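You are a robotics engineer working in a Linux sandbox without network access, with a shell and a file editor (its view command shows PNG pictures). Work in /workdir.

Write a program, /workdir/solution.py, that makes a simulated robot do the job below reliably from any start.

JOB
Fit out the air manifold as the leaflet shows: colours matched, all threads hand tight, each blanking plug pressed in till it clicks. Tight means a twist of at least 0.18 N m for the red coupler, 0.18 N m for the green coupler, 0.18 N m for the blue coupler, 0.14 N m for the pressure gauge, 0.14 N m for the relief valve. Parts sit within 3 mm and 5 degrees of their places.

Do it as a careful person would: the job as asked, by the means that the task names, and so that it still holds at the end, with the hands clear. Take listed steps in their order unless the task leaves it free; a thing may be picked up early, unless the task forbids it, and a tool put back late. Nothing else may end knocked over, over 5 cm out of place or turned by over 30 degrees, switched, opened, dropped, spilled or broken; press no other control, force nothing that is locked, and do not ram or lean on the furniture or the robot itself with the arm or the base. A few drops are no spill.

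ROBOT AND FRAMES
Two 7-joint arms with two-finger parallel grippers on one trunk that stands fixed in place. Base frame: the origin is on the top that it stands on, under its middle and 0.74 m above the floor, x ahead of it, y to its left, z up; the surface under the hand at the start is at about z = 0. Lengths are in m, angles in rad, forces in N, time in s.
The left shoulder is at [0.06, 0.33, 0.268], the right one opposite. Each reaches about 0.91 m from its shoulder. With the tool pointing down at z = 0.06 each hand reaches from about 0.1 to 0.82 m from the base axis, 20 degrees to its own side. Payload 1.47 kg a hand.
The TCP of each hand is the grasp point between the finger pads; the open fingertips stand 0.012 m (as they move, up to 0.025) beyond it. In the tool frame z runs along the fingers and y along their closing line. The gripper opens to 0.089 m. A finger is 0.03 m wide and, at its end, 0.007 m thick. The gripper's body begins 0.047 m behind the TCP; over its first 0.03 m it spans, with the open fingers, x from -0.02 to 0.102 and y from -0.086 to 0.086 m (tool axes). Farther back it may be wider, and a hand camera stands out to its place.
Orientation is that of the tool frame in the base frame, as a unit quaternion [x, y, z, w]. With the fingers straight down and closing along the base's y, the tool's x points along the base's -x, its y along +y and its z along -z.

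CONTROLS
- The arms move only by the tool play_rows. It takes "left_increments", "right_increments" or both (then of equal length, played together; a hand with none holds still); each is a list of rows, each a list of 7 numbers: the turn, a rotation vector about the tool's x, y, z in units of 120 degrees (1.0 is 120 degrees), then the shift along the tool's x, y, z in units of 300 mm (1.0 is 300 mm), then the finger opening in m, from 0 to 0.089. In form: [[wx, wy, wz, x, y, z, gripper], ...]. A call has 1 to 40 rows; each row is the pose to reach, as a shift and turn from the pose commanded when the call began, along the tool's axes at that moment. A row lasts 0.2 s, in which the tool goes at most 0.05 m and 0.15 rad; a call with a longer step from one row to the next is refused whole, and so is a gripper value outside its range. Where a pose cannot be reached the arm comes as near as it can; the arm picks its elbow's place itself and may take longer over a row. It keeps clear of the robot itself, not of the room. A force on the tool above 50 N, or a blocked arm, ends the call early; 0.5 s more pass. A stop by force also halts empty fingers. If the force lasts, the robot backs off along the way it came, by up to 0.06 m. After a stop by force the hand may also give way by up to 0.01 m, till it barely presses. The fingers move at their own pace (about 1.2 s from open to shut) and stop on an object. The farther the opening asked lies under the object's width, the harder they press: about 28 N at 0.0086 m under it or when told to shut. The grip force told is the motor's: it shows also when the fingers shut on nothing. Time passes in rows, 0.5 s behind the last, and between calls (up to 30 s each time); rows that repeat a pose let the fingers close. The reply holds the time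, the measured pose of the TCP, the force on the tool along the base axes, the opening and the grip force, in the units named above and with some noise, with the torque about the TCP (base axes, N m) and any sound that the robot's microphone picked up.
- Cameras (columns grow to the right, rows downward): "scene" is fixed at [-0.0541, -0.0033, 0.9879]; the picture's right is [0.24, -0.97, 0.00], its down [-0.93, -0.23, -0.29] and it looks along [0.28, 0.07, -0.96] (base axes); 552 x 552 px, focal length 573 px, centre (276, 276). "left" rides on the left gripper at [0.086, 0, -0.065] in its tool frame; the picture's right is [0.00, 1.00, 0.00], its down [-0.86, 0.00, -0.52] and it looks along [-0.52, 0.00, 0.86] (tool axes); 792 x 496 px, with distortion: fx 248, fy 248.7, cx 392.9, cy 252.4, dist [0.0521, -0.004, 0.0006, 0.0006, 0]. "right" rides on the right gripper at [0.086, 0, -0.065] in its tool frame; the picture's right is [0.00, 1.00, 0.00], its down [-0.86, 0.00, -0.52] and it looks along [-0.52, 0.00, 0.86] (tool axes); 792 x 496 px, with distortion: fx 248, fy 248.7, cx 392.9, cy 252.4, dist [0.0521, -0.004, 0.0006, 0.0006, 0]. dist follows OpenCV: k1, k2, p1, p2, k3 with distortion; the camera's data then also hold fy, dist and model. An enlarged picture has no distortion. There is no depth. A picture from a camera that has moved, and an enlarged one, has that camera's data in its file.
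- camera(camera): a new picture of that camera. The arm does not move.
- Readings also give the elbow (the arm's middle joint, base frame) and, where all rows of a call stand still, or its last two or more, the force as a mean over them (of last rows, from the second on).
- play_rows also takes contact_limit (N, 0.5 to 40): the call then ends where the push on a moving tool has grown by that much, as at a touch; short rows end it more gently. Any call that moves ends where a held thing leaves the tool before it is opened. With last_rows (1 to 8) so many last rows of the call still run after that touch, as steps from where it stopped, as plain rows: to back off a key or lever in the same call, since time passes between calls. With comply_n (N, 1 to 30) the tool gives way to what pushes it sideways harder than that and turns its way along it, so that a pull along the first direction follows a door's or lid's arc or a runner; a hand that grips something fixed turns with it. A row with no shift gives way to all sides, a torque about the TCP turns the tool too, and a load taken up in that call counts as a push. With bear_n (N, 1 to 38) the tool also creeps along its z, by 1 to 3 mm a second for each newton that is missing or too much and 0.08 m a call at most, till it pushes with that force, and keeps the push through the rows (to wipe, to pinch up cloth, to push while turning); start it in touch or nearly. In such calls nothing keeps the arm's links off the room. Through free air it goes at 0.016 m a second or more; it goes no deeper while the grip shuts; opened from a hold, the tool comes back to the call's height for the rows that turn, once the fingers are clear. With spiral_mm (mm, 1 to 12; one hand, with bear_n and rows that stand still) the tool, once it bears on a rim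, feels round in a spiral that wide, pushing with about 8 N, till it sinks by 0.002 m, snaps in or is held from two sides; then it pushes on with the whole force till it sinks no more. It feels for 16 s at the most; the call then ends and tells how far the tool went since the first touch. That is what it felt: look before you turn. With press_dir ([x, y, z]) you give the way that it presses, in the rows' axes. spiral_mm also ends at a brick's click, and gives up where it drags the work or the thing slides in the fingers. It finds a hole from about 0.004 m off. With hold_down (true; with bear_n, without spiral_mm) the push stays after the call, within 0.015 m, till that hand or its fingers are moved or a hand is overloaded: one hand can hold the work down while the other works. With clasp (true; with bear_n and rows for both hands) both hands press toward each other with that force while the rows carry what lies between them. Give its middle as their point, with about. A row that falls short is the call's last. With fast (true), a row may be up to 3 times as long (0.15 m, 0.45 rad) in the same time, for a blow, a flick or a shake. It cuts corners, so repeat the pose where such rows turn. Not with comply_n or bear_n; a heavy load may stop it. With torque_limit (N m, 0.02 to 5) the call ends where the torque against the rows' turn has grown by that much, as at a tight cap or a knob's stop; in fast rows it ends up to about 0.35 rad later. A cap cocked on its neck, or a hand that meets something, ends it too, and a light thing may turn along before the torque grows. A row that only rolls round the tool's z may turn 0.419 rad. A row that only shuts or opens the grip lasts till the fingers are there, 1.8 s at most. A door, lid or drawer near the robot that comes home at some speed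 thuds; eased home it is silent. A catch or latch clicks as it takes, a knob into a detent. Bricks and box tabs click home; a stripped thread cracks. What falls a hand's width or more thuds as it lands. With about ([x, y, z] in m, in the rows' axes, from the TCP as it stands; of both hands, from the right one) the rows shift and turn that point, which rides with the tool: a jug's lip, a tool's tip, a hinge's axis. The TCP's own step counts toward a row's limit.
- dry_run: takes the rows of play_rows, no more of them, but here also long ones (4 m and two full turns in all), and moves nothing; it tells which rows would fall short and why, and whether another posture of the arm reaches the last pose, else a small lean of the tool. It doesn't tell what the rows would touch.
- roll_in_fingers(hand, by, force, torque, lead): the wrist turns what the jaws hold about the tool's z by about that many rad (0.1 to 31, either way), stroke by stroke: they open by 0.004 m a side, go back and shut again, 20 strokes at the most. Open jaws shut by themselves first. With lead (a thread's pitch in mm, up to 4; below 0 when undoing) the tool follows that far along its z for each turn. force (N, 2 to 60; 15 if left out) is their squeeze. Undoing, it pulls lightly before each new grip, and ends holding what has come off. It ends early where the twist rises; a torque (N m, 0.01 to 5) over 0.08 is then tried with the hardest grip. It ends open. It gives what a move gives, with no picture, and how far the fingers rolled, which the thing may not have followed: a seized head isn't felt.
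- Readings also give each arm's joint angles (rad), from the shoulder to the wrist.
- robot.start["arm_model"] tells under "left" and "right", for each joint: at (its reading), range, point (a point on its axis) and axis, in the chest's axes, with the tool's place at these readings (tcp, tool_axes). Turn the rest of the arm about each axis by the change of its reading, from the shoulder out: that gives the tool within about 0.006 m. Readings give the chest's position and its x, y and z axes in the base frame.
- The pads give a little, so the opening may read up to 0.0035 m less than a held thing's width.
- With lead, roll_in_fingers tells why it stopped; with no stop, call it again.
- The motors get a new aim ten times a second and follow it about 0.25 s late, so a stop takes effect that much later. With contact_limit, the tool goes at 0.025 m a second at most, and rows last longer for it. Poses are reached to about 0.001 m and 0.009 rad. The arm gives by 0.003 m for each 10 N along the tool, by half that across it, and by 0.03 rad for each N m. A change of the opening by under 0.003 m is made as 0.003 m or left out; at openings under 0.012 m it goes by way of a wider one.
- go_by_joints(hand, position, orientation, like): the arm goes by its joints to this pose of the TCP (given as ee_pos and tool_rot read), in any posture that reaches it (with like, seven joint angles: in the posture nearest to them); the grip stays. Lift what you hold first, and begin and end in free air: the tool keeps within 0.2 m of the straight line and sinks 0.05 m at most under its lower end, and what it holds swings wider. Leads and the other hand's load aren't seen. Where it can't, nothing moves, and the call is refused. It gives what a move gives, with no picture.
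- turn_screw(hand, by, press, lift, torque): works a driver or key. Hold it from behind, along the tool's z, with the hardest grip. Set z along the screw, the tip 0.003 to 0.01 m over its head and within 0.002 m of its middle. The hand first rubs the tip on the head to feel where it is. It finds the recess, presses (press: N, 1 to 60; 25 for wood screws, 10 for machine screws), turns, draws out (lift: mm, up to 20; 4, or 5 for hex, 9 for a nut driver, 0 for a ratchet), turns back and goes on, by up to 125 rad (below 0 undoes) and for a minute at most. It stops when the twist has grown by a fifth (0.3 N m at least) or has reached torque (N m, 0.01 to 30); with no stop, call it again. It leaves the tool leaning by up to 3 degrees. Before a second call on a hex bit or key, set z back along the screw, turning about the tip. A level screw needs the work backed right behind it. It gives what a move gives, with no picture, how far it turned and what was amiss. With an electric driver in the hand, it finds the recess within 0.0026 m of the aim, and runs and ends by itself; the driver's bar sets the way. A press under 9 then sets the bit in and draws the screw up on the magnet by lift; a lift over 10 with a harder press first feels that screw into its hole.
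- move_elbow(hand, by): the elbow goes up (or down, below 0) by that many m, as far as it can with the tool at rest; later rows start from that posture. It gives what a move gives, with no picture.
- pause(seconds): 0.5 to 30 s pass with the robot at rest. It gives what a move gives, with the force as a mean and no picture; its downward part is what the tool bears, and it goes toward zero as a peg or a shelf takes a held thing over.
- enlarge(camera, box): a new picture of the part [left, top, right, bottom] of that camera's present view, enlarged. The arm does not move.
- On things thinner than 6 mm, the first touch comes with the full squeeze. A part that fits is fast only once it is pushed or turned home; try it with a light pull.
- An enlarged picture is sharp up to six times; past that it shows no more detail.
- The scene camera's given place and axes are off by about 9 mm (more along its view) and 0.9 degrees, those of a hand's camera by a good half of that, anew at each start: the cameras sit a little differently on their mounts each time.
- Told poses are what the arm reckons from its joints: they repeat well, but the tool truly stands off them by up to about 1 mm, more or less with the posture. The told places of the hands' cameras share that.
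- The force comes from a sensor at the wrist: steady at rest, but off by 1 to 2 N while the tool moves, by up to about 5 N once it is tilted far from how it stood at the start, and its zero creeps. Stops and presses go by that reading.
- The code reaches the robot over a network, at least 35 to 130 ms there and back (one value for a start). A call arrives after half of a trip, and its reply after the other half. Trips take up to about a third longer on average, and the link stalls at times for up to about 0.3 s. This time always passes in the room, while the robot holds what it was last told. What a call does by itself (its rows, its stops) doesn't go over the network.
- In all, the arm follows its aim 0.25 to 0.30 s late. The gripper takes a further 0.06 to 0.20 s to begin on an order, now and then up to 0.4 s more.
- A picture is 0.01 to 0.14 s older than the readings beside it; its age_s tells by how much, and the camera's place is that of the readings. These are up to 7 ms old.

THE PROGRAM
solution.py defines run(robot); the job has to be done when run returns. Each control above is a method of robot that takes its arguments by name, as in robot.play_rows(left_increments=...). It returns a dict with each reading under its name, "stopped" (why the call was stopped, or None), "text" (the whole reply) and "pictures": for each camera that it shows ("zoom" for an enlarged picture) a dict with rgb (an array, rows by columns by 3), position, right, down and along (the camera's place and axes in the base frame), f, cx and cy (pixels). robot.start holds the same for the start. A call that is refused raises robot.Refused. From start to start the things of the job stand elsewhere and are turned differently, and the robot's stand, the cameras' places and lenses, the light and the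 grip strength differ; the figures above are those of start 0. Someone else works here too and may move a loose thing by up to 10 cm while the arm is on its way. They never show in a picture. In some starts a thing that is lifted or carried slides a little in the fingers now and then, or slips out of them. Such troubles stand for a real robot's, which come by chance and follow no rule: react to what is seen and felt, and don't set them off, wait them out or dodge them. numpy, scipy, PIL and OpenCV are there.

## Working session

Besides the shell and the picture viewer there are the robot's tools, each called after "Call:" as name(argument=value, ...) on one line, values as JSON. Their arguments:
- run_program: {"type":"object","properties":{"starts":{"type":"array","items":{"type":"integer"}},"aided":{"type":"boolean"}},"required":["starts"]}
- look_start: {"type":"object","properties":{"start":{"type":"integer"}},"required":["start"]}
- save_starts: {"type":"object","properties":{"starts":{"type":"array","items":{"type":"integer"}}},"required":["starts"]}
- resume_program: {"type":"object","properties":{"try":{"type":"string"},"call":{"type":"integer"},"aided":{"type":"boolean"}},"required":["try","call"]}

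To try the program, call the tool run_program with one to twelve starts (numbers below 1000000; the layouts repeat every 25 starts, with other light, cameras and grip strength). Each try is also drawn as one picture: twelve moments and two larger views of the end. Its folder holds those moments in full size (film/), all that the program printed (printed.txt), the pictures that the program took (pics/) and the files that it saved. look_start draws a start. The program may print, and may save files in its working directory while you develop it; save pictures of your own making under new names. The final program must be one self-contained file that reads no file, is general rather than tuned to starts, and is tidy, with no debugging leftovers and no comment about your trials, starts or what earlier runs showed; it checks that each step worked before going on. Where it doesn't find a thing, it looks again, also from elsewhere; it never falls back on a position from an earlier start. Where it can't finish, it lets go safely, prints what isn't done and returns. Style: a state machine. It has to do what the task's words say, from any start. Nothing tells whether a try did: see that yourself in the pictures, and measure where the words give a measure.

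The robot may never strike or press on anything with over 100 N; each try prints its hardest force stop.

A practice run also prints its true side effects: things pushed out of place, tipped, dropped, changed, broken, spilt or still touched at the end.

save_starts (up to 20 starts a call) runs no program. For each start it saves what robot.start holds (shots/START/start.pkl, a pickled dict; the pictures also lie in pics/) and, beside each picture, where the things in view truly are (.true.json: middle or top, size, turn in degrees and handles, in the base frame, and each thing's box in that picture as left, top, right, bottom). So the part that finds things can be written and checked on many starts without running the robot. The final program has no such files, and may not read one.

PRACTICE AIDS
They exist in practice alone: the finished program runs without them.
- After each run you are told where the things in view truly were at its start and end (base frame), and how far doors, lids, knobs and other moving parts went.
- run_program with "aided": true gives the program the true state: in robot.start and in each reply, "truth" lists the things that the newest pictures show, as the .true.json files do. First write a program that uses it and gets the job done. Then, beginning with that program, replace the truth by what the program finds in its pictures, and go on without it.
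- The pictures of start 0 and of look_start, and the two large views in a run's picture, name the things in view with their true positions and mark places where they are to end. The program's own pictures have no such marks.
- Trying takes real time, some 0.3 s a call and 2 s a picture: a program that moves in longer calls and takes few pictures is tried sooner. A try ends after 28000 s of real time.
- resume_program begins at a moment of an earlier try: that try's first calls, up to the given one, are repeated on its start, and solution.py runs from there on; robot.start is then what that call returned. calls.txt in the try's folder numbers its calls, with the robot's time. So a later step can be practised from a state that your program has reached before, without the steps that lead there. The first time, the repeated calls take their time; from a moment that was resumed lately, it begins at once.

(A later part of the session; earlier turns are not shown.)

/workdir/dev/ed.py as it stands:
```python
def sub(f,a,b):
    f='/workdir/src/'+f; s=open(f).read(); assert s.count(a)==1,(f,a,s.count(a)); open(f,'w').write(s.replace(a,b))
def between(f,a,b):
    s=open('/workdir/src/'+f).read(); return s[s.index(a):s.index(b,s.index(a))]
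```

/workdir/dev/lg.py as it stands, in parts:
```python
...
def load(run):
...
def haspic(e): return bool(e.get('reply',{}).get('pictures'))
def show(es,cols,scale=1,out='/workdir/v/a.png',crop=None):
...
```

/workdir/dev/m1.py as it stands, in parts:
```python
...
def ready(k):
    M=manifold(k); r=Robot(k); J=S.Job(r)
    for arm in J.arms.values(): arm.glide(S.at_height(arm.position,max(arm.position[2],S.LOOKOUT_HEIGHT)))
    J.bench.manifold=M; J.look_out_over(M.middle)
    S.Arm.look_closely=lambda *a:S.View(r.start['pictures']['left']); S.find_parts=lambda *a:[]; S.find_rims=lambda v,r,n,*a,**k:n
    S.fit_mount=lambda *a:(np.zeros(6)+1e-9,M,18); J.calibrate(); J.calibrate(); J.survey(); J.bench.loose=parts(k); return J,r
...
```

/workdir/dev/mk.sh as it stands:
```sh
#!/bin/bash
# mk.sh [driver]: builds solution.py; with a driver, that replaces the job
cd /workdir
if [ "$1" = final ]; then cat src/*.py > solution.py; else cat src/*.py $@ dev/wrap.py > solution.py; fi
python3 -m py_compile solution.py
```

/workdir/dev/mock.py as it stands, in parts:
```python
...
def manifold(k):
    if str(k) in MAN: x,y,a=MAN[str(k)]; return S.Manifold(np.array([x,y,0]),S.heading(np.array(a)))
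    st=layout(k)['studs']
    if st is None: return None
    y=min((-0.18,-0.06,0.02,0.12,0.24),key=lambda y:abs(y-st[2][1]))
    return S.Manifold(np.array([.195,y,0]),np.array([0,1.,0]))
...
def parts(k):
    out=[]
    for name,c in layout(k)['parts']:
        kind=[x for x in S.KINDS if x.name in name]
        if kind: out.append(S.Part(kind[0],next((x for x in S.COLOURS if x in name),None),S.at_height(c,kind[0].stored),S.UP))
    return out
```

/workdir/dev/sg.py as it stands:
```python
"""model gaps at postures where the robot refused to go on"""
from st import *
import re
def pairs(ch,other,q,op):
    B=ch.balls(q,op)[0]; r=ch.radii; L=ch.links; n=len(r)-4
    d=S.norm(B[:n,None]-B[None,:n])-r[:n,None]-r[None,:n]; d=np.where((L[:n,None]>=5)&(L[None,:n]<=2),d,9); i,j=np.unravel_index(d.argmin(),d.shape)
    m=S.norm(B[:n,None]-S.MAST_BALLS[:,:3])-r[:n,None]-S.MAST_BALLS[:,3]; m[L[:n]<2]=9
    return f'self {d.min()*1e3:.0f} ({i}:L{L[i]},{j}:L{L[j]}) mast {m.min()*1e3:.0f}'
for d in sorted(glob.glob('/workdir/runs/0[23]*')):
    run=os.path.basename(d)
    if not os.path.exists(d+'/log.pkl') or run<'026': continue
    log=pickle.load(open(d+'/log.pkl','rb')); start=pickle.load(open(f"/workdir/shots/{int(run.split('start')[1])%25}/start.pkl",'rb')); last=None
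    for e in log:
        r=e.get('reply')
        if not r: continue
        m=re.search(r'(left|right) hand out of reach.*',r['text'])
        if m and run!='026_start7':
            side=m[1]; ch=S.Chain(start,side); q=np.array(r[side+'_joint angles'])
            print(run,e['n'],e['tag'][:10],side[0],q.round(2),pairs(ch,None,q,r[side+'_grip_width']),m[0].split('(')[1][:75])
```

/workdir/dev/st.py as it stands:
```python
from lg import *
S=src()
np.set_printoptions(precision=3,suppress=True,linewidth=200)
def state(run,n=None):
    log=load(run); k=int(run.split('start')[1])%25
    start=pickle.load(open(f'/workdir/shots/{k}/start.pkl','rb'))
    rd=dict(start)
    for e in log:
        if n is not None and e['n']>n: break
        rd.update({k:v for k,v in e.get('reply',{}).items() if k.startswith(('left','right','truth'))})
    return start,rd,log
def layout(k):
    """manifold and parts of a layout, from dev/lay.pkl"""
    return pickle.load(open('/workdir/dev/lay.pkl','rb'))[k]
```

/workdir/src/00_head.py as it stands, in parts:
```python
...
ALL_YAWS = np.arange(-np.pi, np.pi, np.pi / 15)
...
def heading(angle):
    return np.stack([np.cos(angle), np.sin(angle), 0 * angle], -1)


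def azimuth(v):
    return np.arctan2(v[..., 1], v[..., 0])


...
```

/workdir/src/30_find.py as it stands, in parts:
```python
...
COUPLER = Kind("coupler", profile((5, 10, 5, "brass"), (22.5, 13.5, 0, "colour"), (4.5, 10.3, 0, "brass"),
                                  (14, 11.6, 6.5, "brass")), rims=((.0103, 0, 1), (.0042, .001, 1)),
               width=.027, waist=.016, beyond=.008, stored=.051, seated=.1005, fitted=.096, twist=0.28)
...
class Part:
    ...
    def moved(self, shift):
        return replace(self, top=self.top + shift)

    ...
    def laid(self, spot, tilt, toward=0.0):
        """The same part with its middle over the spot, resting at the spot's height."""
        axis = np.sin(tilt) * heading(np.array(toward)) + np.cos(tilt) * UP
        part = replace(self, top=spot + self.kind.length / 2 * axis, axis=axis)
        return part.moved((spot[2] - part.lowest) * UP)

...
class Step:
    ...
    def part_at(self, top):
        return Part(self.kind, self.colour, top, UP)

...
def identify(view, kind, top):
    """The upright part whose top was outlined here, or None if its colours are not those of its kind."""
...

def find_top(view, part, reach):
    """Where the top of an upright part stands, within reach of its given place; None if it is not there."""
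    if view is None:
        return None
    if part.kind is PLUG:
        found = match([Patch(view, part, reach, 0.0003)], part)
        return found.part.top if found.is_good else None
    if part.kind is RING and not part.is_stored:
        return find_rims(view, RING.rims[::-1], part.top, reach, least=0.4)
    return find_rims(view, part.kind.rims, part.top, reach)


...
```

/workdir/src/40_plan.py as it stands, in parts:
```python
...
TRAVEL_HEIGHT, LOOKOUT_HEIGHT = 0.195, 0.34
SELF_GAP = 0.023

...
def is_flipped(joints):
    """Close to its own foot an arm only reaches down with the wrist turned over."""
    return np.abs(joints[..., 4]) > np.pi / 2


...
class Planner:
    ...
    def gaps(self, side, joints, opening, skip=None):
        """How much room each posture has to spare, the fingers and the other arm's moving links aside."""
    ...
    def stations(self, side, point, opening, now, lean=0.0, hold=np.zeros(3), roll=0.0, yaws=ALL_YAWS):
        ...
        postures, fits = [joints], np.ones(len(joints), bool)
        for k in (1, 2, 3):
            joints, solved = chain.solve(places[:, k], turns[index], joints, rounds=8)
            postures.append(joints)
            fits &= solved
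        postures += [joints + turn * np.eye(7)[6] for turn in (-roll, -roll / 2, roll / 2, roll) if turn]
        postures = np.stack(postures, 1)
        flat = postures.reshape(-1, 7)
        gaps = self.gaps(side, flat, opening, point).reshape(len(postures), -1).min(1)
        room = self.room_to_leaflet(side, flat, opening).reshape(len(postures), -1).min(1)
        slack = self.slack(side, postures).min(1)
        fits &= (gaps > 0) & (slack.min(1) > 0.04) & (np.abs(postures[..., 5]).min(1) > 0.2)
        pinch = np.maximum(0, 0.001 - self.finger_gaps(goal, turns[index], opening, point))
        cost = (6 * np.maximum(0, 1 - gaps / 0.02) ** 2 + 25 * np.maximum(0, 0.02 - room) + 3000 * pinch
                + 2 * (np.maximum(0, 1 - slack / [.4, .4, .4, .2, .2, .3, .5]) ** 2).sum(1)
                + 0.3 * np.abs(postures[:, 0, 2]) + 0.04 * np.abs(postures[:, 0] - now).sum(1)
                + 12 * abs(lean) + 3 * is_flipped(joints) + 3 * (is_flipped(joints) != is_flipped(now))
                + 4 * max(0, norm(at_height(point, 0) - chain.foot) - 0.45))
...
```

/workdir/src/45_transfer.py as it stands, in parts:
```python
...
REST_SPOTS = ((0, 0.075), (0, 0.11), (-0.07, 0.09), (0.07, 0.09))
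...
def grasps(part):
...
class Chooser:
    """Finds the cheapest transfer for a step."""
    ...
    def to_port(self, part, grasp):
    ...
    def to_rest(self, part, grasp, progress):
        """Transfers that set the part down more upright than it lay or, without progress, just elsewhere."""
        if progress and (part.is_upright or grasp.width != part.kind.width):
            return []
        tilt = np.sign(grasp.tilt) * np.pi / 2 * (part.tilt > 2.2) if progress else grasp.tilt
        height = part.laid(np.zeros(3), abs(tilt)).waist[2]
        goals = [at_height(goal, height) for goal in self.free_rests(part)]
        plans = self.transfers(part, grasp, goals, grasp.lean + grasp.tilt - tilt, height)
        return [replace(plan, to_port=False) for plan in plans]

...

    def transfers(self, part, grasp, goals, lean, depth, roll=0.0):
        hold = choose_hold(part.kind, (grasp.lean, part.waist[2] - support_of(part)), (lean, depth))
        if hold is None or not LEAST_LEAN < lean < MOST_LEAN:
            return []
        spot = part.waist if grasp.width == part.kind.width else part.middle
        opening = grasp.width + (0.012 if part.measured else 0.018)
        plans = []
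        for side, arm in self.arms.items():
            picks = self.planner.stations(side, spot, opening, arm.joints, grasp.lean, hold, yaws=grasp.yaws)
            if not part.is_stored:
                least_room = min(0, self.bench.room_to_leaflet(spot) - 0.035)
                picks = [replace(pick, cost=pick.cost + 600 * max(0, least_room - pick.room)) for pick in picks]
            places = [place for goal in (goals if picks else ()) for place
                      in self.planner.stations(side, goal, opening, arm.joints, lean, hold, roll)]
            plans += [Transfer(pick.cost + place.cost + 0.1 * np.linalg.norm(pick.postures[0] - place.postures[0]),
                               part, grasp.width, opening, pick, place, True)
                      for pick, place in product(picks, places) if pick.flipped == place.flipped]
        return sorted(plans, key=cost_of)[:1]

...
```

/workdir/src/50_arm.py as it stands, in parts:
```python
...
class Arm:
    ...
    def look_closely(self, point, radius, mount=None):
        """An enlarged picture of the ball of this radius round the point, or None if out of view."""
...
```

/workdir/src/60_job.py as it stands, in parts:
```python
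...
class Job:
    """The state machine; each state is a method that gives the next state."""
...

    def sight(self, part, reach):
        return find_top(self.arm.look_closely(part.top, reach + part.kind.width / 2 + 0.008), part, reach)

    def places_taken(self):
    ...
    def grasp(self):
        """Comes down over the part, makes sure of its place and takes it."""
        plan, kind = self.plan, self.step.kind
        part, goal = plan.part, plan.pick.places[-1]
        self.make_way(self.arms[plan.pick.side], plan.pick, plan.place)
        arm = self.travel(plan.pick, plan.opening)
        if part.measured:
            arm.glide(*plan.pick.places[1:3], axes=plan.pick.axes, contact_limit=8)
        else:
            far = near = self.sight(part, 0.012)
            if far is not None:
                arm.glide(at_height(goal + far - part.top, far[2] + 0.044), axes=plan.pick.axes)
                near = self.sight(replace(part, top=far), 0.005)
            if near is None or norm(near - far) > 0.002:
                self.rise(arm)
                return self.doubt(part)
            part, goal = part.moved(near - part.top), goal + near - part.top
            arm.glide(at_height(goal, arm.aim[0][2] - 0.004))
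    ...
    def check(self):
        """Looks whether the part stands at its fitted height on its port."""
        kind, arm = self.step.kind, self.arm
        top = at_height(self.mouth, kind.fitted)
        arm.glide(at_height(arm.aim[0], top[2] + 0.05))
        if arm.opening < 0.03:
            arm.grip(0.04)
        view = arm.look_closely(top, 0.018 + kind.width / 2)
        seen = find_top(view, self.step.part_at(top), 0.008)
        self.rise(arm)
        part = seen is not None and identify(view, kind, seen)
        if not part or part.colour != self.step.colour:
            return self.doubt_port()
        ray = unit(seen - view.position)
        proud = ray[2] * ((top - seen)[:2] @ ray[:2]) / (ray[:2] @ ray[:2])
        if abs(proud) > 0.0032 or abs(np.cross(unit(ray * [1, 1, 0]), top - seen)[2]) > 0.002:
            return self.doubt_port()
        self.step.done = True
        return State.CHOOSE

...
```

```bash
cd /workdir/dev; export OMP_NUM_THREADS=1; cp /tmp/m_new.txt /tmp/m_old.txt
python3 - <<'E'
from ed import *
sub('40_plan.py','''        gaps = self.gaps(side, flat, opening, point).reshape(len(postures), -1).min(1)
''','''        gaps = self.gaps(side, flat, opening, point).reshape(len(postures), -1).min(1) - FLIP_GAP * is_flipped(joints)
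''')
sub('40_plan.py','SELF_GAP = 0.023','SELF_GAP, FLIP_GAP = 0.023, 0.007')
E
cat > mall.sh <<'E'
export OMP_NUM_THREADS=1; cp /tmp/m_new.txt /tmp/m_old.txt
(python3 m1.py $(seq 0 12) > /tmp/m_a.txt & python3 m1.py $(seq 13 24) > /tmp/m_b.txt; wait); cat /tmp/m_a.txt /tmp/m_b.txt > /tmp/m_new.txt
diff <(cut -d'|' -f1 /tmp/m_old.txt) <(cut -d'|' -f1 /tmp/m_new.txt) | grep '^[<>]'
E
bash mall.sh
```

```text
< 2 lF:13 lF:7 
> 2 lF:15 lF:7 
< 5 l-0.13:5>l:1 l:1 r:4 l:3 r:0 l:0 l-0.24:8>lF:7 r-0.13:4>r:0 lF:9 r:0 r:1 
> 5 l-0.13:5>l:1 l:1 r:4 l:3 r:0 l:0 l-0.24:8>lF:8 r-0.13:4>r:0 lF:9 r:0 r:1 
< 7 l-0.33:15>l:0 l-0.13:8>r:1 r-0.24:12>rF:6 l:1 rF:8 rF:8 l:1 rF:9 l:0 rF:9 rF:9 
> 7 l-0.33:15>l:0 l-0.13:8>r:1 r-0.24:12>rF:6 l:1 rF:8 rF:8 l:1 rF-0.13:11>rF:8 l:0 rF:9 rF:9 
< 9 l-0.13:5>l:1 lF:14 r:1 lF:7 r:0 r-0.13:4>r:0 lF:7 r-0.13:4>r:0 r-0.13:6>lF:3 r:0 r:1 
> 9 l-0.13:5>l:1 l-0.33:16>l:0 r:1 l-0.13:5>l:2 r:0 r-0.13:4>r:0 l-0.24:7>lF:8 r-0.13:4>r:0 r-0.13:6>lF:3 r:0 r:1 
< 12 l-0.24:11>l:0 l-0.33:16>l:0 r-0.33:15>r:0 l-0.13:4>l:0 l:3 r-0.13:5>r:0 l:1 rF-0.13:18>l:0 l:0 l:1 l:1 
> 12 l-0.24:11>l:0 l-0.33:16>l:0 r-0.33:15>r:0 l-0.13:4>l:0 l:3 r-0.13:5>r:0 l:1 rF-0.24:20>l:0 l:0 l:1 l:1 
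< 14 l-0.24:12>l:0 l:6 r-0.24:12>rF:6 l:1 rF:7 rF:7 l-0.13:4>l:0 rF:9 l:0 rF:7 rF:8 
> 14 l-0.24:12>l:0 l:6 r-0.24:12>rF:6 l:1 rF:7 rF:7 l-0.13:4>l:0 rF-0.13:11>rF:8 l:0 rF:7 rF:8 
< 19 lF:14 lF:7 r-0.24:15>r:3 lF:9 l-0.13:11>lF:6 r:3 lF:8 r:1 lF:8 l-0.13:10>l:1 l:1 
< 20 l-0.13:5>l:1 l:1 l:2 l:3 l:1 r-0.33:9>r:0 l-0.24:7>lF:7 rF-0.33:23>r:3 lF:9 r:1 r-0.13:5>r:0 
< 21 l-0.24:13>lF:6 lF:7 r:4 lF:8 l-0.13:11>lF:6 r:1 lF:11 r:3 lF:8 l:8 r:1 
> 19 lF:15 lF:7 r-0.24:15>r:3 lF-0.13:11>lF:8 l-0.13:11>lF:7 r:3 lF-0.13:10>lF:7 r:1 lF:10 l-0.13:10>l:1 l:1 
> 20 l-0.13:5>l:1 l:1 l:2 l:3 l:1 r-0.33:9>r:0 l-0.24:7>lF:8 rF-0.33:23>r:3 lF:9 r:1 r-0.13:5>r:0 
> 21 l-0.24:13>lF:7 lF:7 r:4 lF:10 l-0.13:11>lF:6 r:1 lF-0.13:13>lF:9 r:3 lF:9 l:8 r:1 
```

```bash
cd /workdir/dev; export OMP_NUM_THREADS=1; cat > m4.py <<'E'
from m1 import *
for k in map(int,sys.argv[1:]):
  J,r=ready(k); M=J.bench.manifold
  for idx in (3,5,7,8,10):
    step=J.steps[idx]; J.step=step; J.bench.port_tops=dict(S.STUD_TOPS)
    for s in J.steps[:idx]: J.bench.port_tops[s.port]=max(s.kind.seated,s.mouth)
    J.bench.loose=[p for p in parts(k) if any((p.kind,p.colour)==(s.kind,s.colour) for s in J.steps[idx+1:])]
    C=S.Chooser(J.planner,J.arms,step); out=[]
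    for spot in S.REST_SPOTS[:2]+((0,.15),):
        row=[]
        for a in np.arange(8)*np.pi/4:
            part=S.replace(step.part_at(np.zeros(3)).laid(M.spot(*spot),np.pi/2,S.azimuth(M.back)+a),measured=True)
            ps=[p for g in S.grasps(part) for p in C.to_port(part,g)]; row.append(f'{min(p.cost for p in ps):3.0f}' if ps else '  -')
        out.append(''.join(row))
    print(k,str(step)[:22].ljust(22),' |'.join(out),flush=True)
E
python3 m4.py 10 7 > /tmp/a.txt & python3 m4.py 19 5 > /tmp/b.txt; wait; cat /tmp/a.txt /tmp/b.txt
```

```text
10 coupler on the red por  35 20 20  -  -  - 21 20 | 47 32 20  -  -  - 20 32 | 48 33 21 20 25 21 21 33
10 coupler on the blue po  35 20 21  -  -  - 21 20 | 48 32 20  -  -  - 20 32 | 49 33 21 21 26 21 21 33
10 relief valve on the va  33 20 22  -  -  - 22 20 | 50 33 20  -  -  - 20 34 | 50 34 21 21 24 21 21 34
10 blanking plug on the r  39 22 20  -  -  - 21 22 | 49 33 20  -  -  - 20 33 | 50 33 20 20  - 21 21 34
10 blanking plug on the b  40 22 21  -  -  - 21 22 | 49 33 20  -  -  - 20 33 | 50 34 21 20  - 20 21 34
7 coupler on the red por  35 20 21  -  -  - 21 21 | 48 33 20  -  -  - 20 33 | 49 33 21 21 26 21 21 33
7 coupler on the blue po  35 20 22  -  -  - 25 20 | 48 32 20  -  -  - 20 33 | 49 33 21 21 27 22 21 33
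7 relief valve on the va  34 20 22  -  -  - 25 20 | 50 34 20  -  -  - 20 34 | 51 35 21 21 27 23 21 35
7 blanking plug on the r  40 22 21  -  -  - 21 22 | 49 33 20  -  -  - 20 33 | 50 34 21 21  - 21 21 34
7 blanking plug on the b  40 22 21  -  -  - 22 22 | 49 33 20  -  -  - 20 33 | 50 34 21 21  - 22 21 34
19 coupler on the red por  35 20 37  -  -  - 21 20 | 48 32 20  -  -  - 20 32 | 48 33 21 23 28 21 21 33
19 coupler on the blue po  36 21 37  -  -  - 22 21 | 48 33 21  -  -  - 21 33 | 49 34 22 22 26 21 21 34
19 relief valve on the va  34 21 38  -  -  - 22 21 | 50 34 20  -  -  - 21 34 | 51 35 21 22 25 21 21 35
19 blanking plug on the r  40 22 23  -  -  - 21 22 | 49 33 20  -  -  - 20 33 | 50 34 21 24  - 21 21 34
19 blanking plug on the b  40 23 23  -  -  - 21 22 | 50 33 20  -  -  - 20 33 | 50 34 21 23  - 21 21 34
5 coupler on the red por  35 20 21  -  -  - 21 20 | 48 32 20  -  -  - 20 32 | 48 33 21 21 26 21 21 33
5 coupler on the blue po  35 20 21  -  -  - 22 20 | 48 32 20  -  -  - 20 32 | 49 33 21 21 26 21 21 33
5 relief valve on the va  34 21 22  -  -  - 21 21 | 50 34 20  -  -  - 20 34 | 51 35 21 21 25 21 21 35
5 blanking plug on the r  40 22 21  -  -  - 21 22 | 49 33 20  -  -  - 20 33 | 50 34 21 21  - 20 21 34
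5 blanking plug on the b  40 22 21  -  -  - 21 22 | 49 33 20  -  -  - 20 33 | 50 34 21 21  - 21 21 34
```

```bash
cd /workdir/dev; export OMP_NUM_THREADS=1; python3 - <<'E'
from ed import *
sub('45_transfer.py','''        plans = self.transfers(part, grasp, goals, grasp.lean + grasp.tilt - tilt, height)
''','''        lengthwise = azimuth(self.bench.manifold.along) + np.pi / 2 * (grasp.width != part.kind.width)
        yaws = ALL_YAWS[np.abs(np.sin(ALL_YAWS - lengthwise) * np.sin(tilt)) < 0.45]
        plans = self.transfers(part, grasp, goals, grasp.lean + grasp.tilt - tilt, height, yaws=yaws)
''')
sub('45_transfer.py','''        """Transfers that set the part down more upright than it lay or, without progress, just elsewhere."""''',
'''        """Transfers that set the part down more upright than it lay or, without progress, just elsewhere.

        A part that is left lying lies along the manifold, where a hand has room to take it again.
        """''')
sub('45_transfer.py','def transfers(self, part, grasp, goals, lean, depth, roll=0.0):','def transfers(self, part, grasp, goals, lean, depth, **options):')
sub('45_transfer.py','arm.joints, lean, hold, roll)]','arm.joints, lean, hold, **options)]')
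E
python3 - <<'E'
from st import *
es=[]
log=load('031_start10'); es+=[e for e in log if haspic(e) and 714<e['n']<722 and e['tag'].startswith('grasp')]; es+=[e for e in log if haspic(e) and 160<e['n']<170 and e['tag'].startswith('check')]
log=load('031_start4'); es+=[e for e in log if haspic(e) and 138<e['n']<150 and e['tag'].startswith('check')]
show(es,2,0.6)
for e in es: print(e['n'],e['tag'],[(t['name'],t['centre']) for t in e['reply']['truth'] if 'plug' in t['name'] and 'blue' in t['name']])
E
python3 calls.py 031_start10 713-722 x | cut -c1-200
```

```text
721 grasp blue blanking plug [('blue blanking plug', [0.35, -0.304, 0.027])]
168 check blue sealing ring [('blue blanking plug', [0.35, -0.305, 0.027])]
147 check green sealing ring [('blue blanking plug', [0.343, -0.285, 0.027])]
713 press green  r play_r  6r [  0.   0. -25.] -> [196.2  20.6 158.2] F [-0.6 -0.5  0.2] w 0.0 t 2003.7 
714 check green  r play_r  3r [ -0.1   0.1 -11.8] -> [195.9  20.9 170.2] F [-0.4 -0.7  0.2] w 0.0 t 2004.9 
715 check green  r play_r  1r [0 0 0] -> [195.8  20.6 170.1] F [-0.6 -0.4  0.1] w 40.0 t 2006.3 
716 enlarge check green blanking plug
717 check green  r play_r  5r [ -0.1   0.1 -25. ] -> [195.8  20.5 195.5] F [-0.3 -0.6  0. ] w 40.0 t 2008.1 
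718 grasp blue b r play_r  1r [0 0 0] -> [195.8  20.5 195.4] F [-0.4 -0.5  0. ] w 36.0 t 2011.3 
719 grasp blue b r go_by_   -> [ 321.2 -121.4  197.9] F [-0.7 -0.6  0.2] w 36.0 t 2013.1 
720 grasp blue b r go_by_   -> [ 350.8 -285.6  195.4] F [-0.4 -0.4  0.2] w 36.0 t 2014.4 
721 enlarge grasp blue blanking plug
722 examine blue r play_r  1r [0 0 0] -> [ 350.8 -285.3  195.2] F [-0.4 -0.5  0.2] w 88.8 t 2016.4 
```

View /workdir/v/a.png

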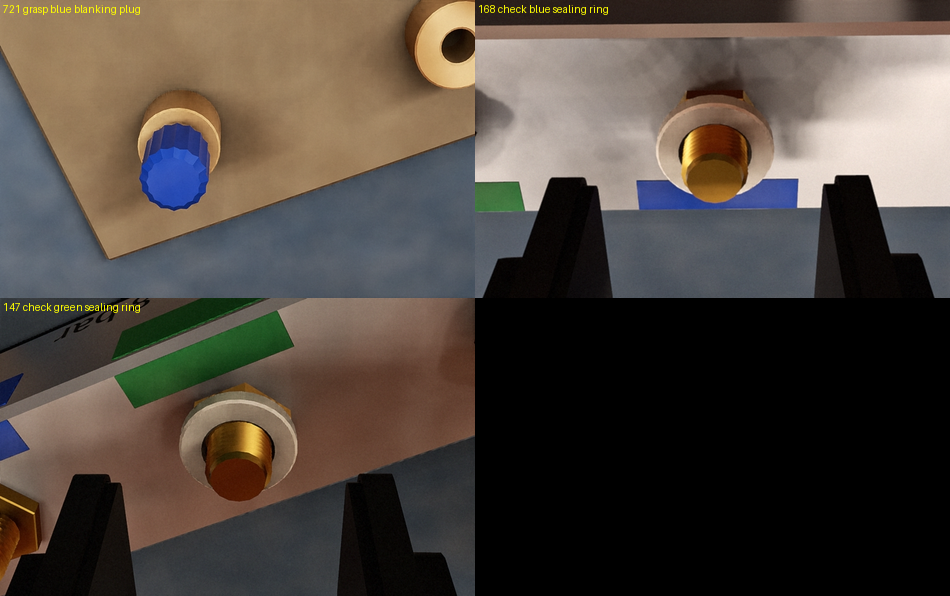

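```bash
cd /workdir/dev; export OMP_NUM_THREADS=1; python3 - <<'E'
from st import *
import collections
C=collections.defaultdict(list)
for d in sorted(glob.glob('/workdir/runs/0[23]*')):
    run=os.path.basename(d)
    if not os.path.exists(d+'/log.pkl') or run<'026': continue
    log=pickle.load(open(d+'/log.pkl','rb'))
    for e in log:
        r=e.get('reply')
        if r and e['tag'].startswith('press') and 'heard' in r['text']: C[run].append(e['kw'].get('bear_n') or ('feel',e['kw'].get('contact_limit')))
print({k[1:3]+'_'+k[9:]:v for k,v in C.items()})
E
python3 - <<'E'
from ed import *
sub('60_job.py','''    def sight(self, part, reach):
        return find_top(self.arm.look_closely(part.top, reach + part.kind.width / 2 + 0.008), part, reach)
''','''    def sight(self, part, reach, by_colour=False):
        """Where the top of an upright part stands, by a close picture; None if that part is not there."""
        view = self.arm.look_closely(part.top, reach + part.kind.width / 2 + 0.008)
        top = find_top(view, part, reach)
        return top if top is None or not by_colour or shows(view, replace(part, top=top)) else None
''')
sub('60_job.py','far = near = self.sight(part, 0.012)','far = near = self.sight(part, 0.012, by_colour=True)')
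sub('60_job.py','''        part = seen is not None and identify(view, kind, seen)
        if not part or part.colour != self.step.colour:
''','''        if seen is None or not shows(view, self.step.part_at(seen)):
''')
sub('30_find.py','''def find_top(view''','''def shows(view, part):
    """Whether the picture has the colours of this upright part at its place."""
    seen = identify(view, part.kind, part.top)
    return seen is not None and seen.colour == part.colour


def find_top(view''')
E
cat > fake.py <<'E'

# ---- practice only: stale knowledge as after a moved board, and a thread that seems to jam
_survey, _roll = Job.survey, Job.roll
def survey(self):
    r = _survey(self); rng = np.random.default_rng(int(abs(self.robot.start['left_ee_pos'][0]) * 1e4)); M = self.bench.manifold
    g, b = [[p for p in self.bench.loose if p.kind is COUPLER and p.colour == c][0] for c in ('green', 'blue')]
    shifts = {True: rng.uniform(.04, .1) * heading(np.array(rng.uniform(-1.5, 1.5))), False: b.top - g.top}
    self.bench.loose = [p.moved(shifts[bool((p.top - M.middle) @ M.along > 0)]) for p in self.bench.loose]
    self.jam = self.steps[rng.integers(3, 8)]; print('SHIFT', shifts[True].round(3), 'JAM', self.jam)
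    return r
def roll(self, most):
    if self.step is self.jam:
        self.jam = None; return 'twist', _roll(self, 4)[1]
    r = _roll(self, most)
    if most < 0: print('undo', r)
    return r
Job.survey, Job.roll = survey, roll
E
cd ..; dev/mk.sh dev/trace.py dev/fake.py
```

```text
{'26_13': [26], '26_21': [32, 20, 26], '28_13': [32, 32, 26], '28_14': [20, 26, 26], '28_18': [26, 26, 32], '28_7': [20, 26, 26], '29_1': [32, 26, 32], '29_2': [20, 26, 26], '29_5': [32, 32, 26], '29_6': [20, 32, 38], '29_8': [26, 32, 20], '29_9': [26, 20, 20], '30_11': [26, 32, 20], '30_3': [26, 20, 26], '31_10': [26, 26, 26], '31_12': [26, 32, 26], '31_15': [20, 20, 32], '31_16': [20, 20, 32], '31_17': [20, 26, 32]}
```

Call:
run_program(starts=[0,19,20,22,24,37], aided=true)

```text
start 0: the program ran to its end; ended at 1616 s after 606 calls; force stops 0; side effects: none; picture: runs/032_start0/film.png
truly, at the start (base frame, m): sealing ring middle [0.263, 0.385, 0.015], turned -114.0 degrees; sealing ring middle [0.231, 0.312, 0.015], turned -114.0 degrees; sealing ring middle [0.212, -0.199, 0.015], turned -55.0 degrees; red coupler middle [0.291, 0.285, 0.028], turned -114.0 degrees; red blanking plug middle [0.352, 0.259, 0.027], turned -114.0 degrees; green coupler middle [0.266, -0.162, 0.028], turned -55.0 degrees; green blanking plug middle [0.321, -0.124, 0.027], turned -55.0 degrees; blue coupler middle [0.312, -0.227, 0.028], turned -55.0 degrees; blue blanking plug middle [0.366, -0.19, 0.027], turned -55.0 degrees; pressure gauge middle [0.366, 0.342, 0.024], turned -114.0 degrees; relief valve middle [0.258, -0.265, 0.029], turned -55.0 degrees; leaflet middle [0.562, 0.105, 0.133], turned -86.0 degrees; parts board middle [0.289, -0.195, 0.011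], turned -55.0 degrees; parts board middle [0.307, 0.322, 0.011], turned -114.0 degrees
truly, at the end (base frame, m): sealing ring middle [0.195, 0.021, 0.048], turned 137.0 degrees; sealing ring middle [0.196, -0.042, 0.048], turned 173.0 degrees; sealing ring middle [0.195, 0.082, 0.048], turned -55.0 degrees; red coupler middle [0.195, 0.082, 0.073], turned -135.0 degrees; red blanking plug middle [0.195, 0.082, 0.101], turned 173.0 degrees; green coupler middle [0.195, 0.02, 0.073], turned -17.0 degrees; green blanking plug middle [0.195, 0.02, 0.101], turned -8.0 degrees; blue coupler middle [0.195, -0.042, 0.073], turned -27.0 degrees; blue blanking plug middle [0.195, -0.042, 0.101], turned -9.0 degrees; pressure gauge middle [0.195, 0.155, 0.065], turned -60.0 degrees; relief valve middle [0.195, -0.105, 0.07], turned -79.0 degrees; parts board middle [0.29, -0.194, 0.011], turned -55.0 degrees; parts board middle [0.308, 0.322, 0.011], turned -114.0 degrees; leaflet middle [0.562, 0.105, 0.133], turned -86.0 degrees; can of leak finder middle [0.605, 0.52, 0.103], turned -90.0 degrees
SHIFT [ 0.011 -0.067 -0.   ] JAM pressure gauge on the gauge port
[83] ex>SEAR
[92] se>CHOO
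[96] ex>SEAR
[105] se>CHOO
[111] ex>SEAR
[130] se>CHOO
[150] ex>CHOO
[169] se>EXAM
[169] ex>SEAR
[175] se>EXAM
[175] ex>SEAR
[181] se>EXAM
[181] ex>SEAR
[188] se>EXAM
[188] ex>SEAR
[195] se>EXAM
[195] ex>SEAR
[209] se>CHOO
[414] ex>APPR
undo ('it has come off its thread and is still held', 7.608)
[428] loosen>TIGH
[505] ex>CHOO
[545] ex>CHOO [ 321 -124   27] 0
[552] blank r 0.00>0.00 port c0 w0.018
calls 606 clock 1615.5

start 19: the program ran to its end; ended at 1733 s after 666 calls; force stops 0; side effects: none; picture: runs/032_start19/film.png
truly, at the start (base frame, m): sealing ring middle [0.172, 0.636, 0.015], turned -123.0 degrees; sealing ring middle [0.128, 0.569, 0.015], turned -123.0 degrees; sealing ring middle [0.112, -0.041, 0.015], turned -69.0 degrees; red coupler middle [0.184, 0.533, 0.028], turned -123.0 degrees; red blanking plug middle [0.239, 0.497, 0.027], turned -123.0 degrees; green coupler middle [0.174, -0.017, 0.028], turned -69.0 degrees; green blanking plug middle [0.235, 0.006, 0.027], turned -69.0 degrees; blue coupler middle [0.203, -0.092, 0.028], turned -69.0 degrees; blue blanking plug middle [0.264, -0.068, 0.027], turned -69.0 degrees; pressure gauge middle [0.266, 0.578, 0.024], turned -123.0 degrees; relief valve middle [0.141, -0.116, 0.029], turned -69.0 degrees; leaflet middle [0.498, 0.146, 0.133], turned -69.0 degrees; parts board middle [0.206, 0.567, 0.011], turned -123.0 degrees; parts board middle [0.188, -0.055, 0.011], turned -69.0 degrees
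truly, at the end (base frame, m): sealing ring middle [0.195, 0.22, 0.048], turned -94.0 degrees; red coupler middle [0.195, 0.282, 0.073], turned 156.0 degrees; red blanking plug middle [0.195, 0.282, 0.101], turned -159.0 degrees; green coupler middle [0.195, 0.22, 0.073], turned -40.0 degrees; green blanking plug middle [0.195, 0.22, 0.101], turned -68.0 degrees; blue coupler middle [0.195, 0.158, 0.073], turned 54.0 degrees; blue blanking plug middle [0.195, 0.158, 0.101], turned -57.0 degrees; pressure gauge middle [0.195, 0.355, 0.065], turned -170.0 degrees; relief valve middle [0.195, 0.095, 0.07], turned -78.0 degrees; parts board middle [0.188, -0.055, 0.011], turned -69.0 degrees; leaflet middle [0.498, 0.146, 0.133], turned -69.0 degrees; parts board middle [0.206, 0.567, 0.011], turned -123.0 degrees
SHIFT [0.024 0.041 0.   ] JAM coupler on the blue port
[85] ex>SEAR
[92] se>CHOO
[95] ex>CHOO [172 637  15] 0
[102] seali l -0.24>-0.24 port c13 w0.024
[136] ex>SEAR
[158] se>CHOO
[189] ex>SEAR
[207] se>EXAM
[207] ex>SEAR
[213] se>EXAM
[213] ex>SEAR
[219] se>EXAM
[219] ex>SEAR
[247] se>EXAM
[247] ex>CHOO [129 570  16] 0
[254] seali l 0.00>0.00 port c2 w0.024
[412] ex>APPR
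undo ('it has come off its thread and is still held', 6.911999999999999)
[428] loosen>TIGH
[463] ex>SEAR
[479] se>CHOO
calls 666 clock 1732.7

start 20: the program ran to its end; ended at 1533 s after 626 calls; force stops 0; side effects: none; picture: runs/032_start20/film.png
truly, at the start (base frame, m): sealing ring middle [0.251, 0.448, 0.015], turned -57.0 degrees; sealing ring middle [0.294, 0.381, 0.015], turned -57.0 degrees; sealing ring middle [0.076, -0.126, 0.015], turned -96.0 degrees; red coupler middle [0.35, 0.416, 0.028], turned -57.0 degrees; red blanking plug middle [0.405, 0.452, 0.027], turned -57.0 degrees; green coupler middle [0.142, -0.133, 0.028], turned -96.0 degrees; green blanking plug middle [0.207, -0.14, 0.027], turned -96.0 degrees; blue coupler middle [0.134, -0.213, 0.028], turned -96.0 degrees; blue blanking plug middle [0.199, -0.219, 0.027], turned -96.0 degrees; pressure gauge middle [0.344, 0.51, 0.024], turned -57.0 degrees; relief valve middle [0.068, -0.206, 0.029], turned -96.0 degrees; leaflet middle [0.529, -0.002, 0.133], turned -95.0 degrees; parts board middle [0.138, -0.173, 0.011], turned -96.0 degrees; parts board middle [0.328, 0.45, 0.011], turned -57.0 degrees
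truly, at the end (base frame, m): sealing ring middle [0.195, 0.058, 0.048], turned -118.0 degrees; sealing ring middle [0.196, 0.12, 0.048], turned -129.0 degrees; sealing ring middle [0.195, 0.182, 0.048], turned 133.0 degrees; red coupler middle [0.195, 0.182, 0.073], turned 24.0 degrees; red blanking plug middle [0.195, 0.182, 0.101], turned -165.0 degrees; green coupler middle [0.195, 0.12, 0.073], turned -90.0 degrees; green blanking plug middle [0.195, 0.12, 0.101], turned -96.0 degrees; blue coupler middle [0.195, 0.058, 0.073], turned -92.0 degrees; blue blanking plug middle [0.195, 0.058, 0.101], turned -60.0 degrees; pressure gauge middle [0.195, 0.255, 0.065], turned 103.0 degrees; relief valve middle [0.195, -0.005, 0.07], turned 102.0 degrees; parts board middle [0.137, -0.173, 0.011], turned -96.0 degrees; leaflet middle [0.529, -0.002, 0.133], turned -95.0 degrees; parts board middle [0.328, 0.45, 0.011], turned -57.0 degrees
SHIFT [0.03  0.077 0.   ] JAM coupler on the red port
[81] ex>SEAR
[88] se>CHOO
[91] ex>SEAR
[98] se>CHOO
sealing ring on the red port: no hand can take the part where it seems to lie
[98] ex>SEAR
[116] se>CHOO
[172] se>CHOO
[221] se>EXAM
[221] ex>CHOO [251 449  15] 8
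[228] seali l 0.00>0.13 port c3 w0.024
[275] ex>APPR
undo ('it has come off its thread and is still held', 7.803)
[286] loosen>TIGH
coupler on the green port: the left hand does not reach its goal
[405] ex>SEAR
[422] se>CHOO
calls 626 clock 1533.4

start 22: the program ran to its end; ended at 1639 s after 611 calls; force stops 0; side effects: none; picture: runs/032_start22/film.png
truly, at the start (base frame, m): sealing ring middle [0.197, 0.371, 0.015], turned -99.0 degrees; sealing ring middle [0.184, 0.292, 0.015], turned -99.0 degrees; sealing ring middle [0.271, -0.217, 0.015], turned -88.0 degrees; red coupler middle [0.249, 0.281, 0.028], turned -99.0 degrees; red blanking plug middle [0.314, 0.27, 0.027], turned -99.0 degrees; green coupler middle [0.337, -0.215, 0.028], turned -88.0 degrees; green blanking plug middle [0.403, -0.212, 0.027], turned -88.0 degrees; blue coupler middle [0.341, -0.294, 0.028], turned -88.0 degrees; blue blanking plug middle [0.407, -0.292, 0.027], turned -88.0 degrees; pressure gauge middle [0.307, 0.354, 0.024], turned -99.0 degrees; relief valve middle [0.275, -0.297, 0.029], turned -88.0 degrees; parts board middle [0.339, -0.255, 0.011], turned -88.0 degrees; leaflet middle [0.54, 0.108, 0.133], turned -88.0 degrees
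truly, at the end (base frame, m): sealing ring middle [0.195, 0.082, 0.048], turned 158.0 degrees; sealing ring middle [0.195, -0.042, 0.048], turned -171.0 degrees; sealing ring middle [0.194, 0.02, 0.048], turned -50.0 degrees; red coupler middle [0.195, 0.082, 0.073], turned -146.0 degrees; red blanking plug middle [0.195, 0.082, 0.101], turned -175.0 degrees; green coupler middle [0.195, 0.02, 0.073], turned -107.0 degrees; green blanking plug middle [0.195, 0.02, 0.101], turned -54.0 degrees; blue coupler middle [0.195, -0.042, 0.073], turned -60.0 degrees; blue blanking plug middle [0.195, -0.042, 0.101], turned -39.0 degrees; pressure gauge middle [0.195, 0.155, 0.065], turned -169.0 degrees; relief valve middle [0.195, -0.105, 0.07], turned 0.0 degrees; parts board middle [0.338, -0.255, 0.011], turned -88.0 degrees; leaflet middle [0.54, 0.108, 0.133], turned -88.0 degrees; parts board middle [0.255, 0.32, 0.011], turned -100.0 degrees; can of leak finder middle [0.605, 0.52, 0.103], turned -90.0 degrees
SHIFT [0.015 0.086 0.   ] JAM relief valve on the valve port
[80] ex>SEAR
[87] se>CHOO
[118] ex>SEAR
[136] se>CHOO
[169] se>EXAM
[169] ex>SEAR
[175] se>EXAM
[175] ex>SEAR
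[209] se>EXAM
[209] ex>SEAR
[215] se>EXAM
[215] ex>SEAR
[221] se>EXAM
[221] ex>SEAR
[227] se>EXAM
[227] ex>SEAR
[249] se>CHOO
[471] ex>APPR
undo ('', 11.850999999999999)
[482] loosen>TIGH
calls 611 clock 1639.3

start 24: the program ran to its end; ended at 1794 s after 667 calls; force stops 0; side effects: none; picture: runs/032_start24/film.png
truly, at the start (base frame, m): sealing ring middle [0.104, 0.114, 0.015], turned -91.0 degrees; sealing ring middle [0.285, -0.325, 0.015], turned -110.0 degrees; red coupler middle [0.17, 0.113, 0.028], turned -91.0 degrees; red blanking plug middle [0.236, 0.112, 0.027], turned -91.0 degrees; green coupler middle [0.347, -0.348, 0.028], turned -110.0 degrees; green blanking plug middle [0.409, -0.371, 0.027], turned -110.0 degrees; blue coupler middle [0.319, -0.423, 0.028], turned -110.0 degrees; blue blanking plug middle [0.381, -0.446, 0.027], turned -110.0 degrees; pressure gauge middle [0.216, 0.195, 0.024], turned -91.0 degrees; relief valve middle [0.257, -0.4, 0.029], turned -110.0 degrees; leaflet middle [0.575, -0.151, 0.133], turned -91.0 degrees; parts board middle [0.333, -0.386, 0.011], turned -110.0 degrees; parts board middle [0.17, 0.153, 0.011], turned -91.0 degrees
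truly, at the end (base frame, m): sealing ring middle [0.195, -0.18, 0.048], turned 78.0 degrees; sealing ring middle [0.195, -0.242, 0.048], turned 6.0 degrees; sealing ring middle [0.195, -0.118, 0.048], turned -78.0 degrees; red coupler middle [0.195, -0.118, 0.073], turned -121.0 degrees; red blanking plug middle [0.195, -0.118, 0.101], turned -115.0 degrees; green coupler middle [0.195, -0.18, 0.073], turned -20.0 degrees; green blanking plug middle [0.195, -0.18, 0.101], turned -14.0 degrees; blue coupler middle [0.195, -0.242, 0.073], turned -12.0 degrees; blue blanking plug middle [0.195, -0.242, 0.101], turned 81.0 degrees; pressure gauge middle [0.195, -0.045, 0.065], turned -112.0 degrees; relief valve middle [0.195, -0.305, 0.07], turned -144.0 degrees; parts board middle [0.332, -0.385, 0.011], turned -110.0 degrees; parts board middle [0.17, 0.153, 0.011], turned -91.0 degrees; leaflet middle [0.575, -0.151, 0.133], turned -91.0 degrees; can of leak finder middle [0.605, 0.32, 0.103], turned -90.0 degrees
SHIFT [0.061 0.041 0.   ] JAM pressure gauge on the gauge port
[84] ex>SEAR
[91] se>CHOO
[97] ex>SEAR
[105] se>CHOO
[107] ex>SEAR
[125] se>CHOO
[158] se>EXAM
[158] ex>SEAR
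[164] se>EXAM
[164] ex>SEAR
[170] se>EXAM
[170] ex>SEAR
[185] se>EXAM
[185] ex>SEAR
[202] se>EXAM
[202] ex>SEAR
[208] se>EXAM
[208] ex>SEAR
[228] se>CHOO
[441] ex>APPR
undo ('the twist at the wrist rose to the torque asked for', 5.702)
[452] loosen>TIGH
[614] ex>SEAR
[637] se>CHOO
calls 667 clock 1794.0

start 37: the program ran to its end; ended at 1535 s after 598 calls; force stops 0; side effects: none; picture: runs/032_start37/film.png
truly, at the start (base frame, m): sealing ring middle [0.211, 0.376, 0.015], turned -109.0 degrees; sealing ring middle [0.185, 0.301, 0.015], turned -109.0 degrees; sealing ring middle [0.177, -0.24, 0.015], turned -90.0 degrees; red coupler middle [0.247, 0.279, 0.028], turned -109.0 degrees; red blanking plug middle [0.31, 0.258, 0.027], turned -109.0 degrees; green coupler middle [0.243, -0.24, 0.028], turned -90.0 degrees; green blanking plug middle [0.309, -0.239, 0.027], turned -90.0 degrees; blue coupler middle [0.244, -0.32, 0.028], turned -90.0 degrees; blue blanking plug middle [0.31, -0.319, 0.027], turned -90.0 degrees; pressure gauge middle [0.317, 0.342, 0.024], turned -109.0 degrees; relief valve middle [0.178, -0.32, 0.029], turned -90.0 degrees; leaflet middle [0.549, 0.109, 0.133], turned -80.0 degrees; parts board middle [0.244, -0.28, 0.011], turned -90.0 degrees; parts board middle [0.26, 0.317, 0.011], turned -109.0 degrees
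truly, at the end (base frame, m): sealing ring middle [0.194, -0.042, 0.048], turned 155.0 degrees; sealing ring middle [0.195, 0.02, 0.048], turned 168.0 degrees; sealing ring middle [0.195, 0.082, 0.048], turned -39.0 degrees; red coupler middle [0.195, 0.082, 0.073], turned -139.0 degrees; red blanking plug middle [0.195, 0.082, 0.101], turned -156.0 degrees; green coupler middle [0.195, 0.02, 0.073], turned -122.0 degrees; green blanking plug middle [0.195, 0.02, 0.101], turned -53.0 degrees; blue coupler middle [0.195, -0.042, 0.073], turned -25.0 degrees; blue blanking plug middle [0.195, -0.042, 0.101], turned -66.0 degrees; pressure gauge middle [0.195, 0.155, 0.065], turned 165.0 degrees; relief valve middle [0.195, -0.105, 0.07], turned 152.0 degrees; parts board middle [0.244, -0.28, 0.011], turned -90.0 degrees; leaflet middle [0.549, 0.109, 0.133], turned -80.0 degrees; parts board middle [0.26, 0.317, 0.011], turned -109.0 degrees
SHIFT [ 0.048 -0.007 -0.   ] JAM coupler on the red port
[80] ex>SEAR
[87] se>CHOO
[90] ex>SEAR
[97] se>CHOO
sealing ring on the red port: no hand can take the part where it seems to lie
[97] ex>SEAR
[112] se>CHOO
[150] se>EXAM
[150] ex>SEAR
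[156] se>EXAM
[156] ex>SEAR
[185] se>CHOO
[189] ex>SEAR
[196] se>CHOO
[235] se>CHOO
[289] ex>APPR
undo ('', 13.004999999999999)
[300] loosen>TIGH
calls 598 clock 1534.9
```

```bash
cd /workdir/dev; export OMP_NUM_THREADS=1; python3 calls.py 032_start24 445-456 | cut -c1-300; echo; python3 - <<'E'
from st import *
log=load('032_start20')
ns=[e['n'] for e in log if e['tag'].startswith('recover')]; print('recover calls',ns)
log=load('032_start19'); seen={}
for e in log:
    for t in e.get('reply',{}).get('truth',[]):
        if 'ring' in t['name'] and t['centre'][2]>0.045 and t['centre'][2]<0.052: seen[round(t['centre'][1]/0.062)]=(e['n'],t['centre'],t['tilt'])
print('start 19 rings last seen on ports',seen)
E
```

```text
446 examine gaug l play_r  15r [0. 0. 0.] -> [194.9 -44.8 175.8] F [ 0.3 -0.1  0.3] w 88.9 t 1167.8 
448 examine gaug l play_r  5r [  0.   0. -20.] -> [194.9 -45.1 195. ] F [ 0.5 -0.2  0.5] w 88.9 t 1169.5 
449 approach gau l play_r  1r [0 0 0] -> [194.9 -45.1 195. ] F [ 0.6 -0.2  0.5] w 63.8 t 1173.4 
450 approach gau l go_by_   -> [193.5 -45.  194.5] F [0.5 0.  0.3] w 63.8 t 1174.3 
451 approach gau l play_r  4r [ 0.   0.  56.5] -> [194.  -45.2 138.4] F [0.6 0.  0.6] w 63.8 t 1175.7 
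453 loosen gauge l play_r {'contact_limit': 8} 4r [ 1.2 -0.5 49. ] -> [194.6 -45.8  89.6] F [ 0.3 -0.2  0.3] w 63.8 t 1178.8 
454 loosen gauge l play_r  12r [ 0. -0. -0.] -> [194.5 -45.9  89.4] F [0.1 0.4 0.4] w 63.8 t 1181.8 
455 loosen gauge l roll_i {'by': -2.5999999999999996, 'lead': -1.3370000000000002, 'torque': 0.46}  -> [195.2 -45.7  89.8] F [0.5 0.  0. ] w 73.3 t 1193.1 fingers rolled: -2.601 | strokes: 2
456 loosen gauge l play_r  23r [-0.5  0.3 -0.3] -> [194.9 -45.9  90.2] F [0.5 0.  0.3] w 64.2 t 1198.3 

recover calls [328, 329]
start 19 rings last seen on ports {5: (602, [0.195, 0.282, 0.048], 0), 4: (666, [0.195, 0.22, 0.048], 0), 3: (664, [0.195, 0.157, 0.048], 0)}
```

```bash
cd /workdir/dev; export OMP_NUM_THREADS=1; python3 ev.py 032 8 | cut -c1-210; python3 sg.py | grep '^032' | cut -c1-220
```

```text
0 | 437 loosen gauge pressure gauge STOP it has come off its thread and is still held
0 | 477 carry valve relief valve SLIDE [-0. -0. -0.] tilt 12
0 | 478 carry valve relief valve SLIDE [ 1. -0.  0.] tilt 0
19 | 435 loosen blue coupler STOP it has come off its thread and is still held
20 | 129 carry red sealing ring SLIDE [-0.  1.  0.] tilt 15
20 | 130 carry red sealing ring SLIDE [-1. -0. -0.] tilt 0
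20 | 236 carry blue sealing ring SLIDE [-0.  0. -1.] tilt 5
20 | 237 carry blue sealing ring SLIDE [ 0. -0.  1.] tilt 8
20 | 293 loosen red coupler STOP it has come off its thread and is still held
20 | 433 carry gauge pressure gauge SLIDE [ 1. -1.  1.] tilt 6
20 | 434 carry gauge pressure gauge SLIDE [-0.  0. -0.] tilt 0
20 | 497 carry valve relief valve SLIDE [ 1. -2.  0.] tilt 0
22 | 454 carry valve relief valve SLIDE [-0.  1. -0.] tilt 11
22 | 455 carry valve relief valve SLIDE [ 0. -0. -0.] tilt 0
22 | 538 carry red blanking plug SLIDE [1. 0. 2.] tilt 0
22 | 567 carry green blanking plug SLIDE [ 0. -0.  3.] tilt 0
24 | 239 carry green sealing ring SLIDE [ 1. -1.  0.] tilt 14
24 | 240 carry green sealing ring SLIDE [ 0.  1. -1.] tilt 0
24 | 269 carry blue sealing ring SLIDE [0. 0. 0.] tilt 6
24 | 270 carry blue sealing ring SLIDE [-0.  0. -0.] tilt 0
37 | 125 carry red sealing ring SLIDE [ 1. -0. -1.] tilt 5
37 | 126 carry red sealing ring SLIDE [ 0. -0.  0.] tilt 0
37 | 246 carry blue sealing ring SLIDE [ 0. -1.  0.] tilt 4
37 | 247 carry blue sealing ring SLIDE [-0.  1. -0.] tilt 0
37 | 430 carry gauge pressure gauge SLIDE [1. 0. 2.] tilt 0
032_start20 326 grasp gree l [ 1.35  0.04  0.05  2.11 -0.    0.99  1.82] self 196 (25:L5,16:L2) mast 107 row 7: the arm would meet the other arm; short by 0.005 m and 0.0 rad)
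032_start20 327 grasp gree l [ 1.35  0.04  0.05  2.11 -0.    0.99  1.82] self 196 (25:L5,16:L2) mast 107 row 1: the arm would meet the other arm; short by 0.005 m and 0.0 rad)
```

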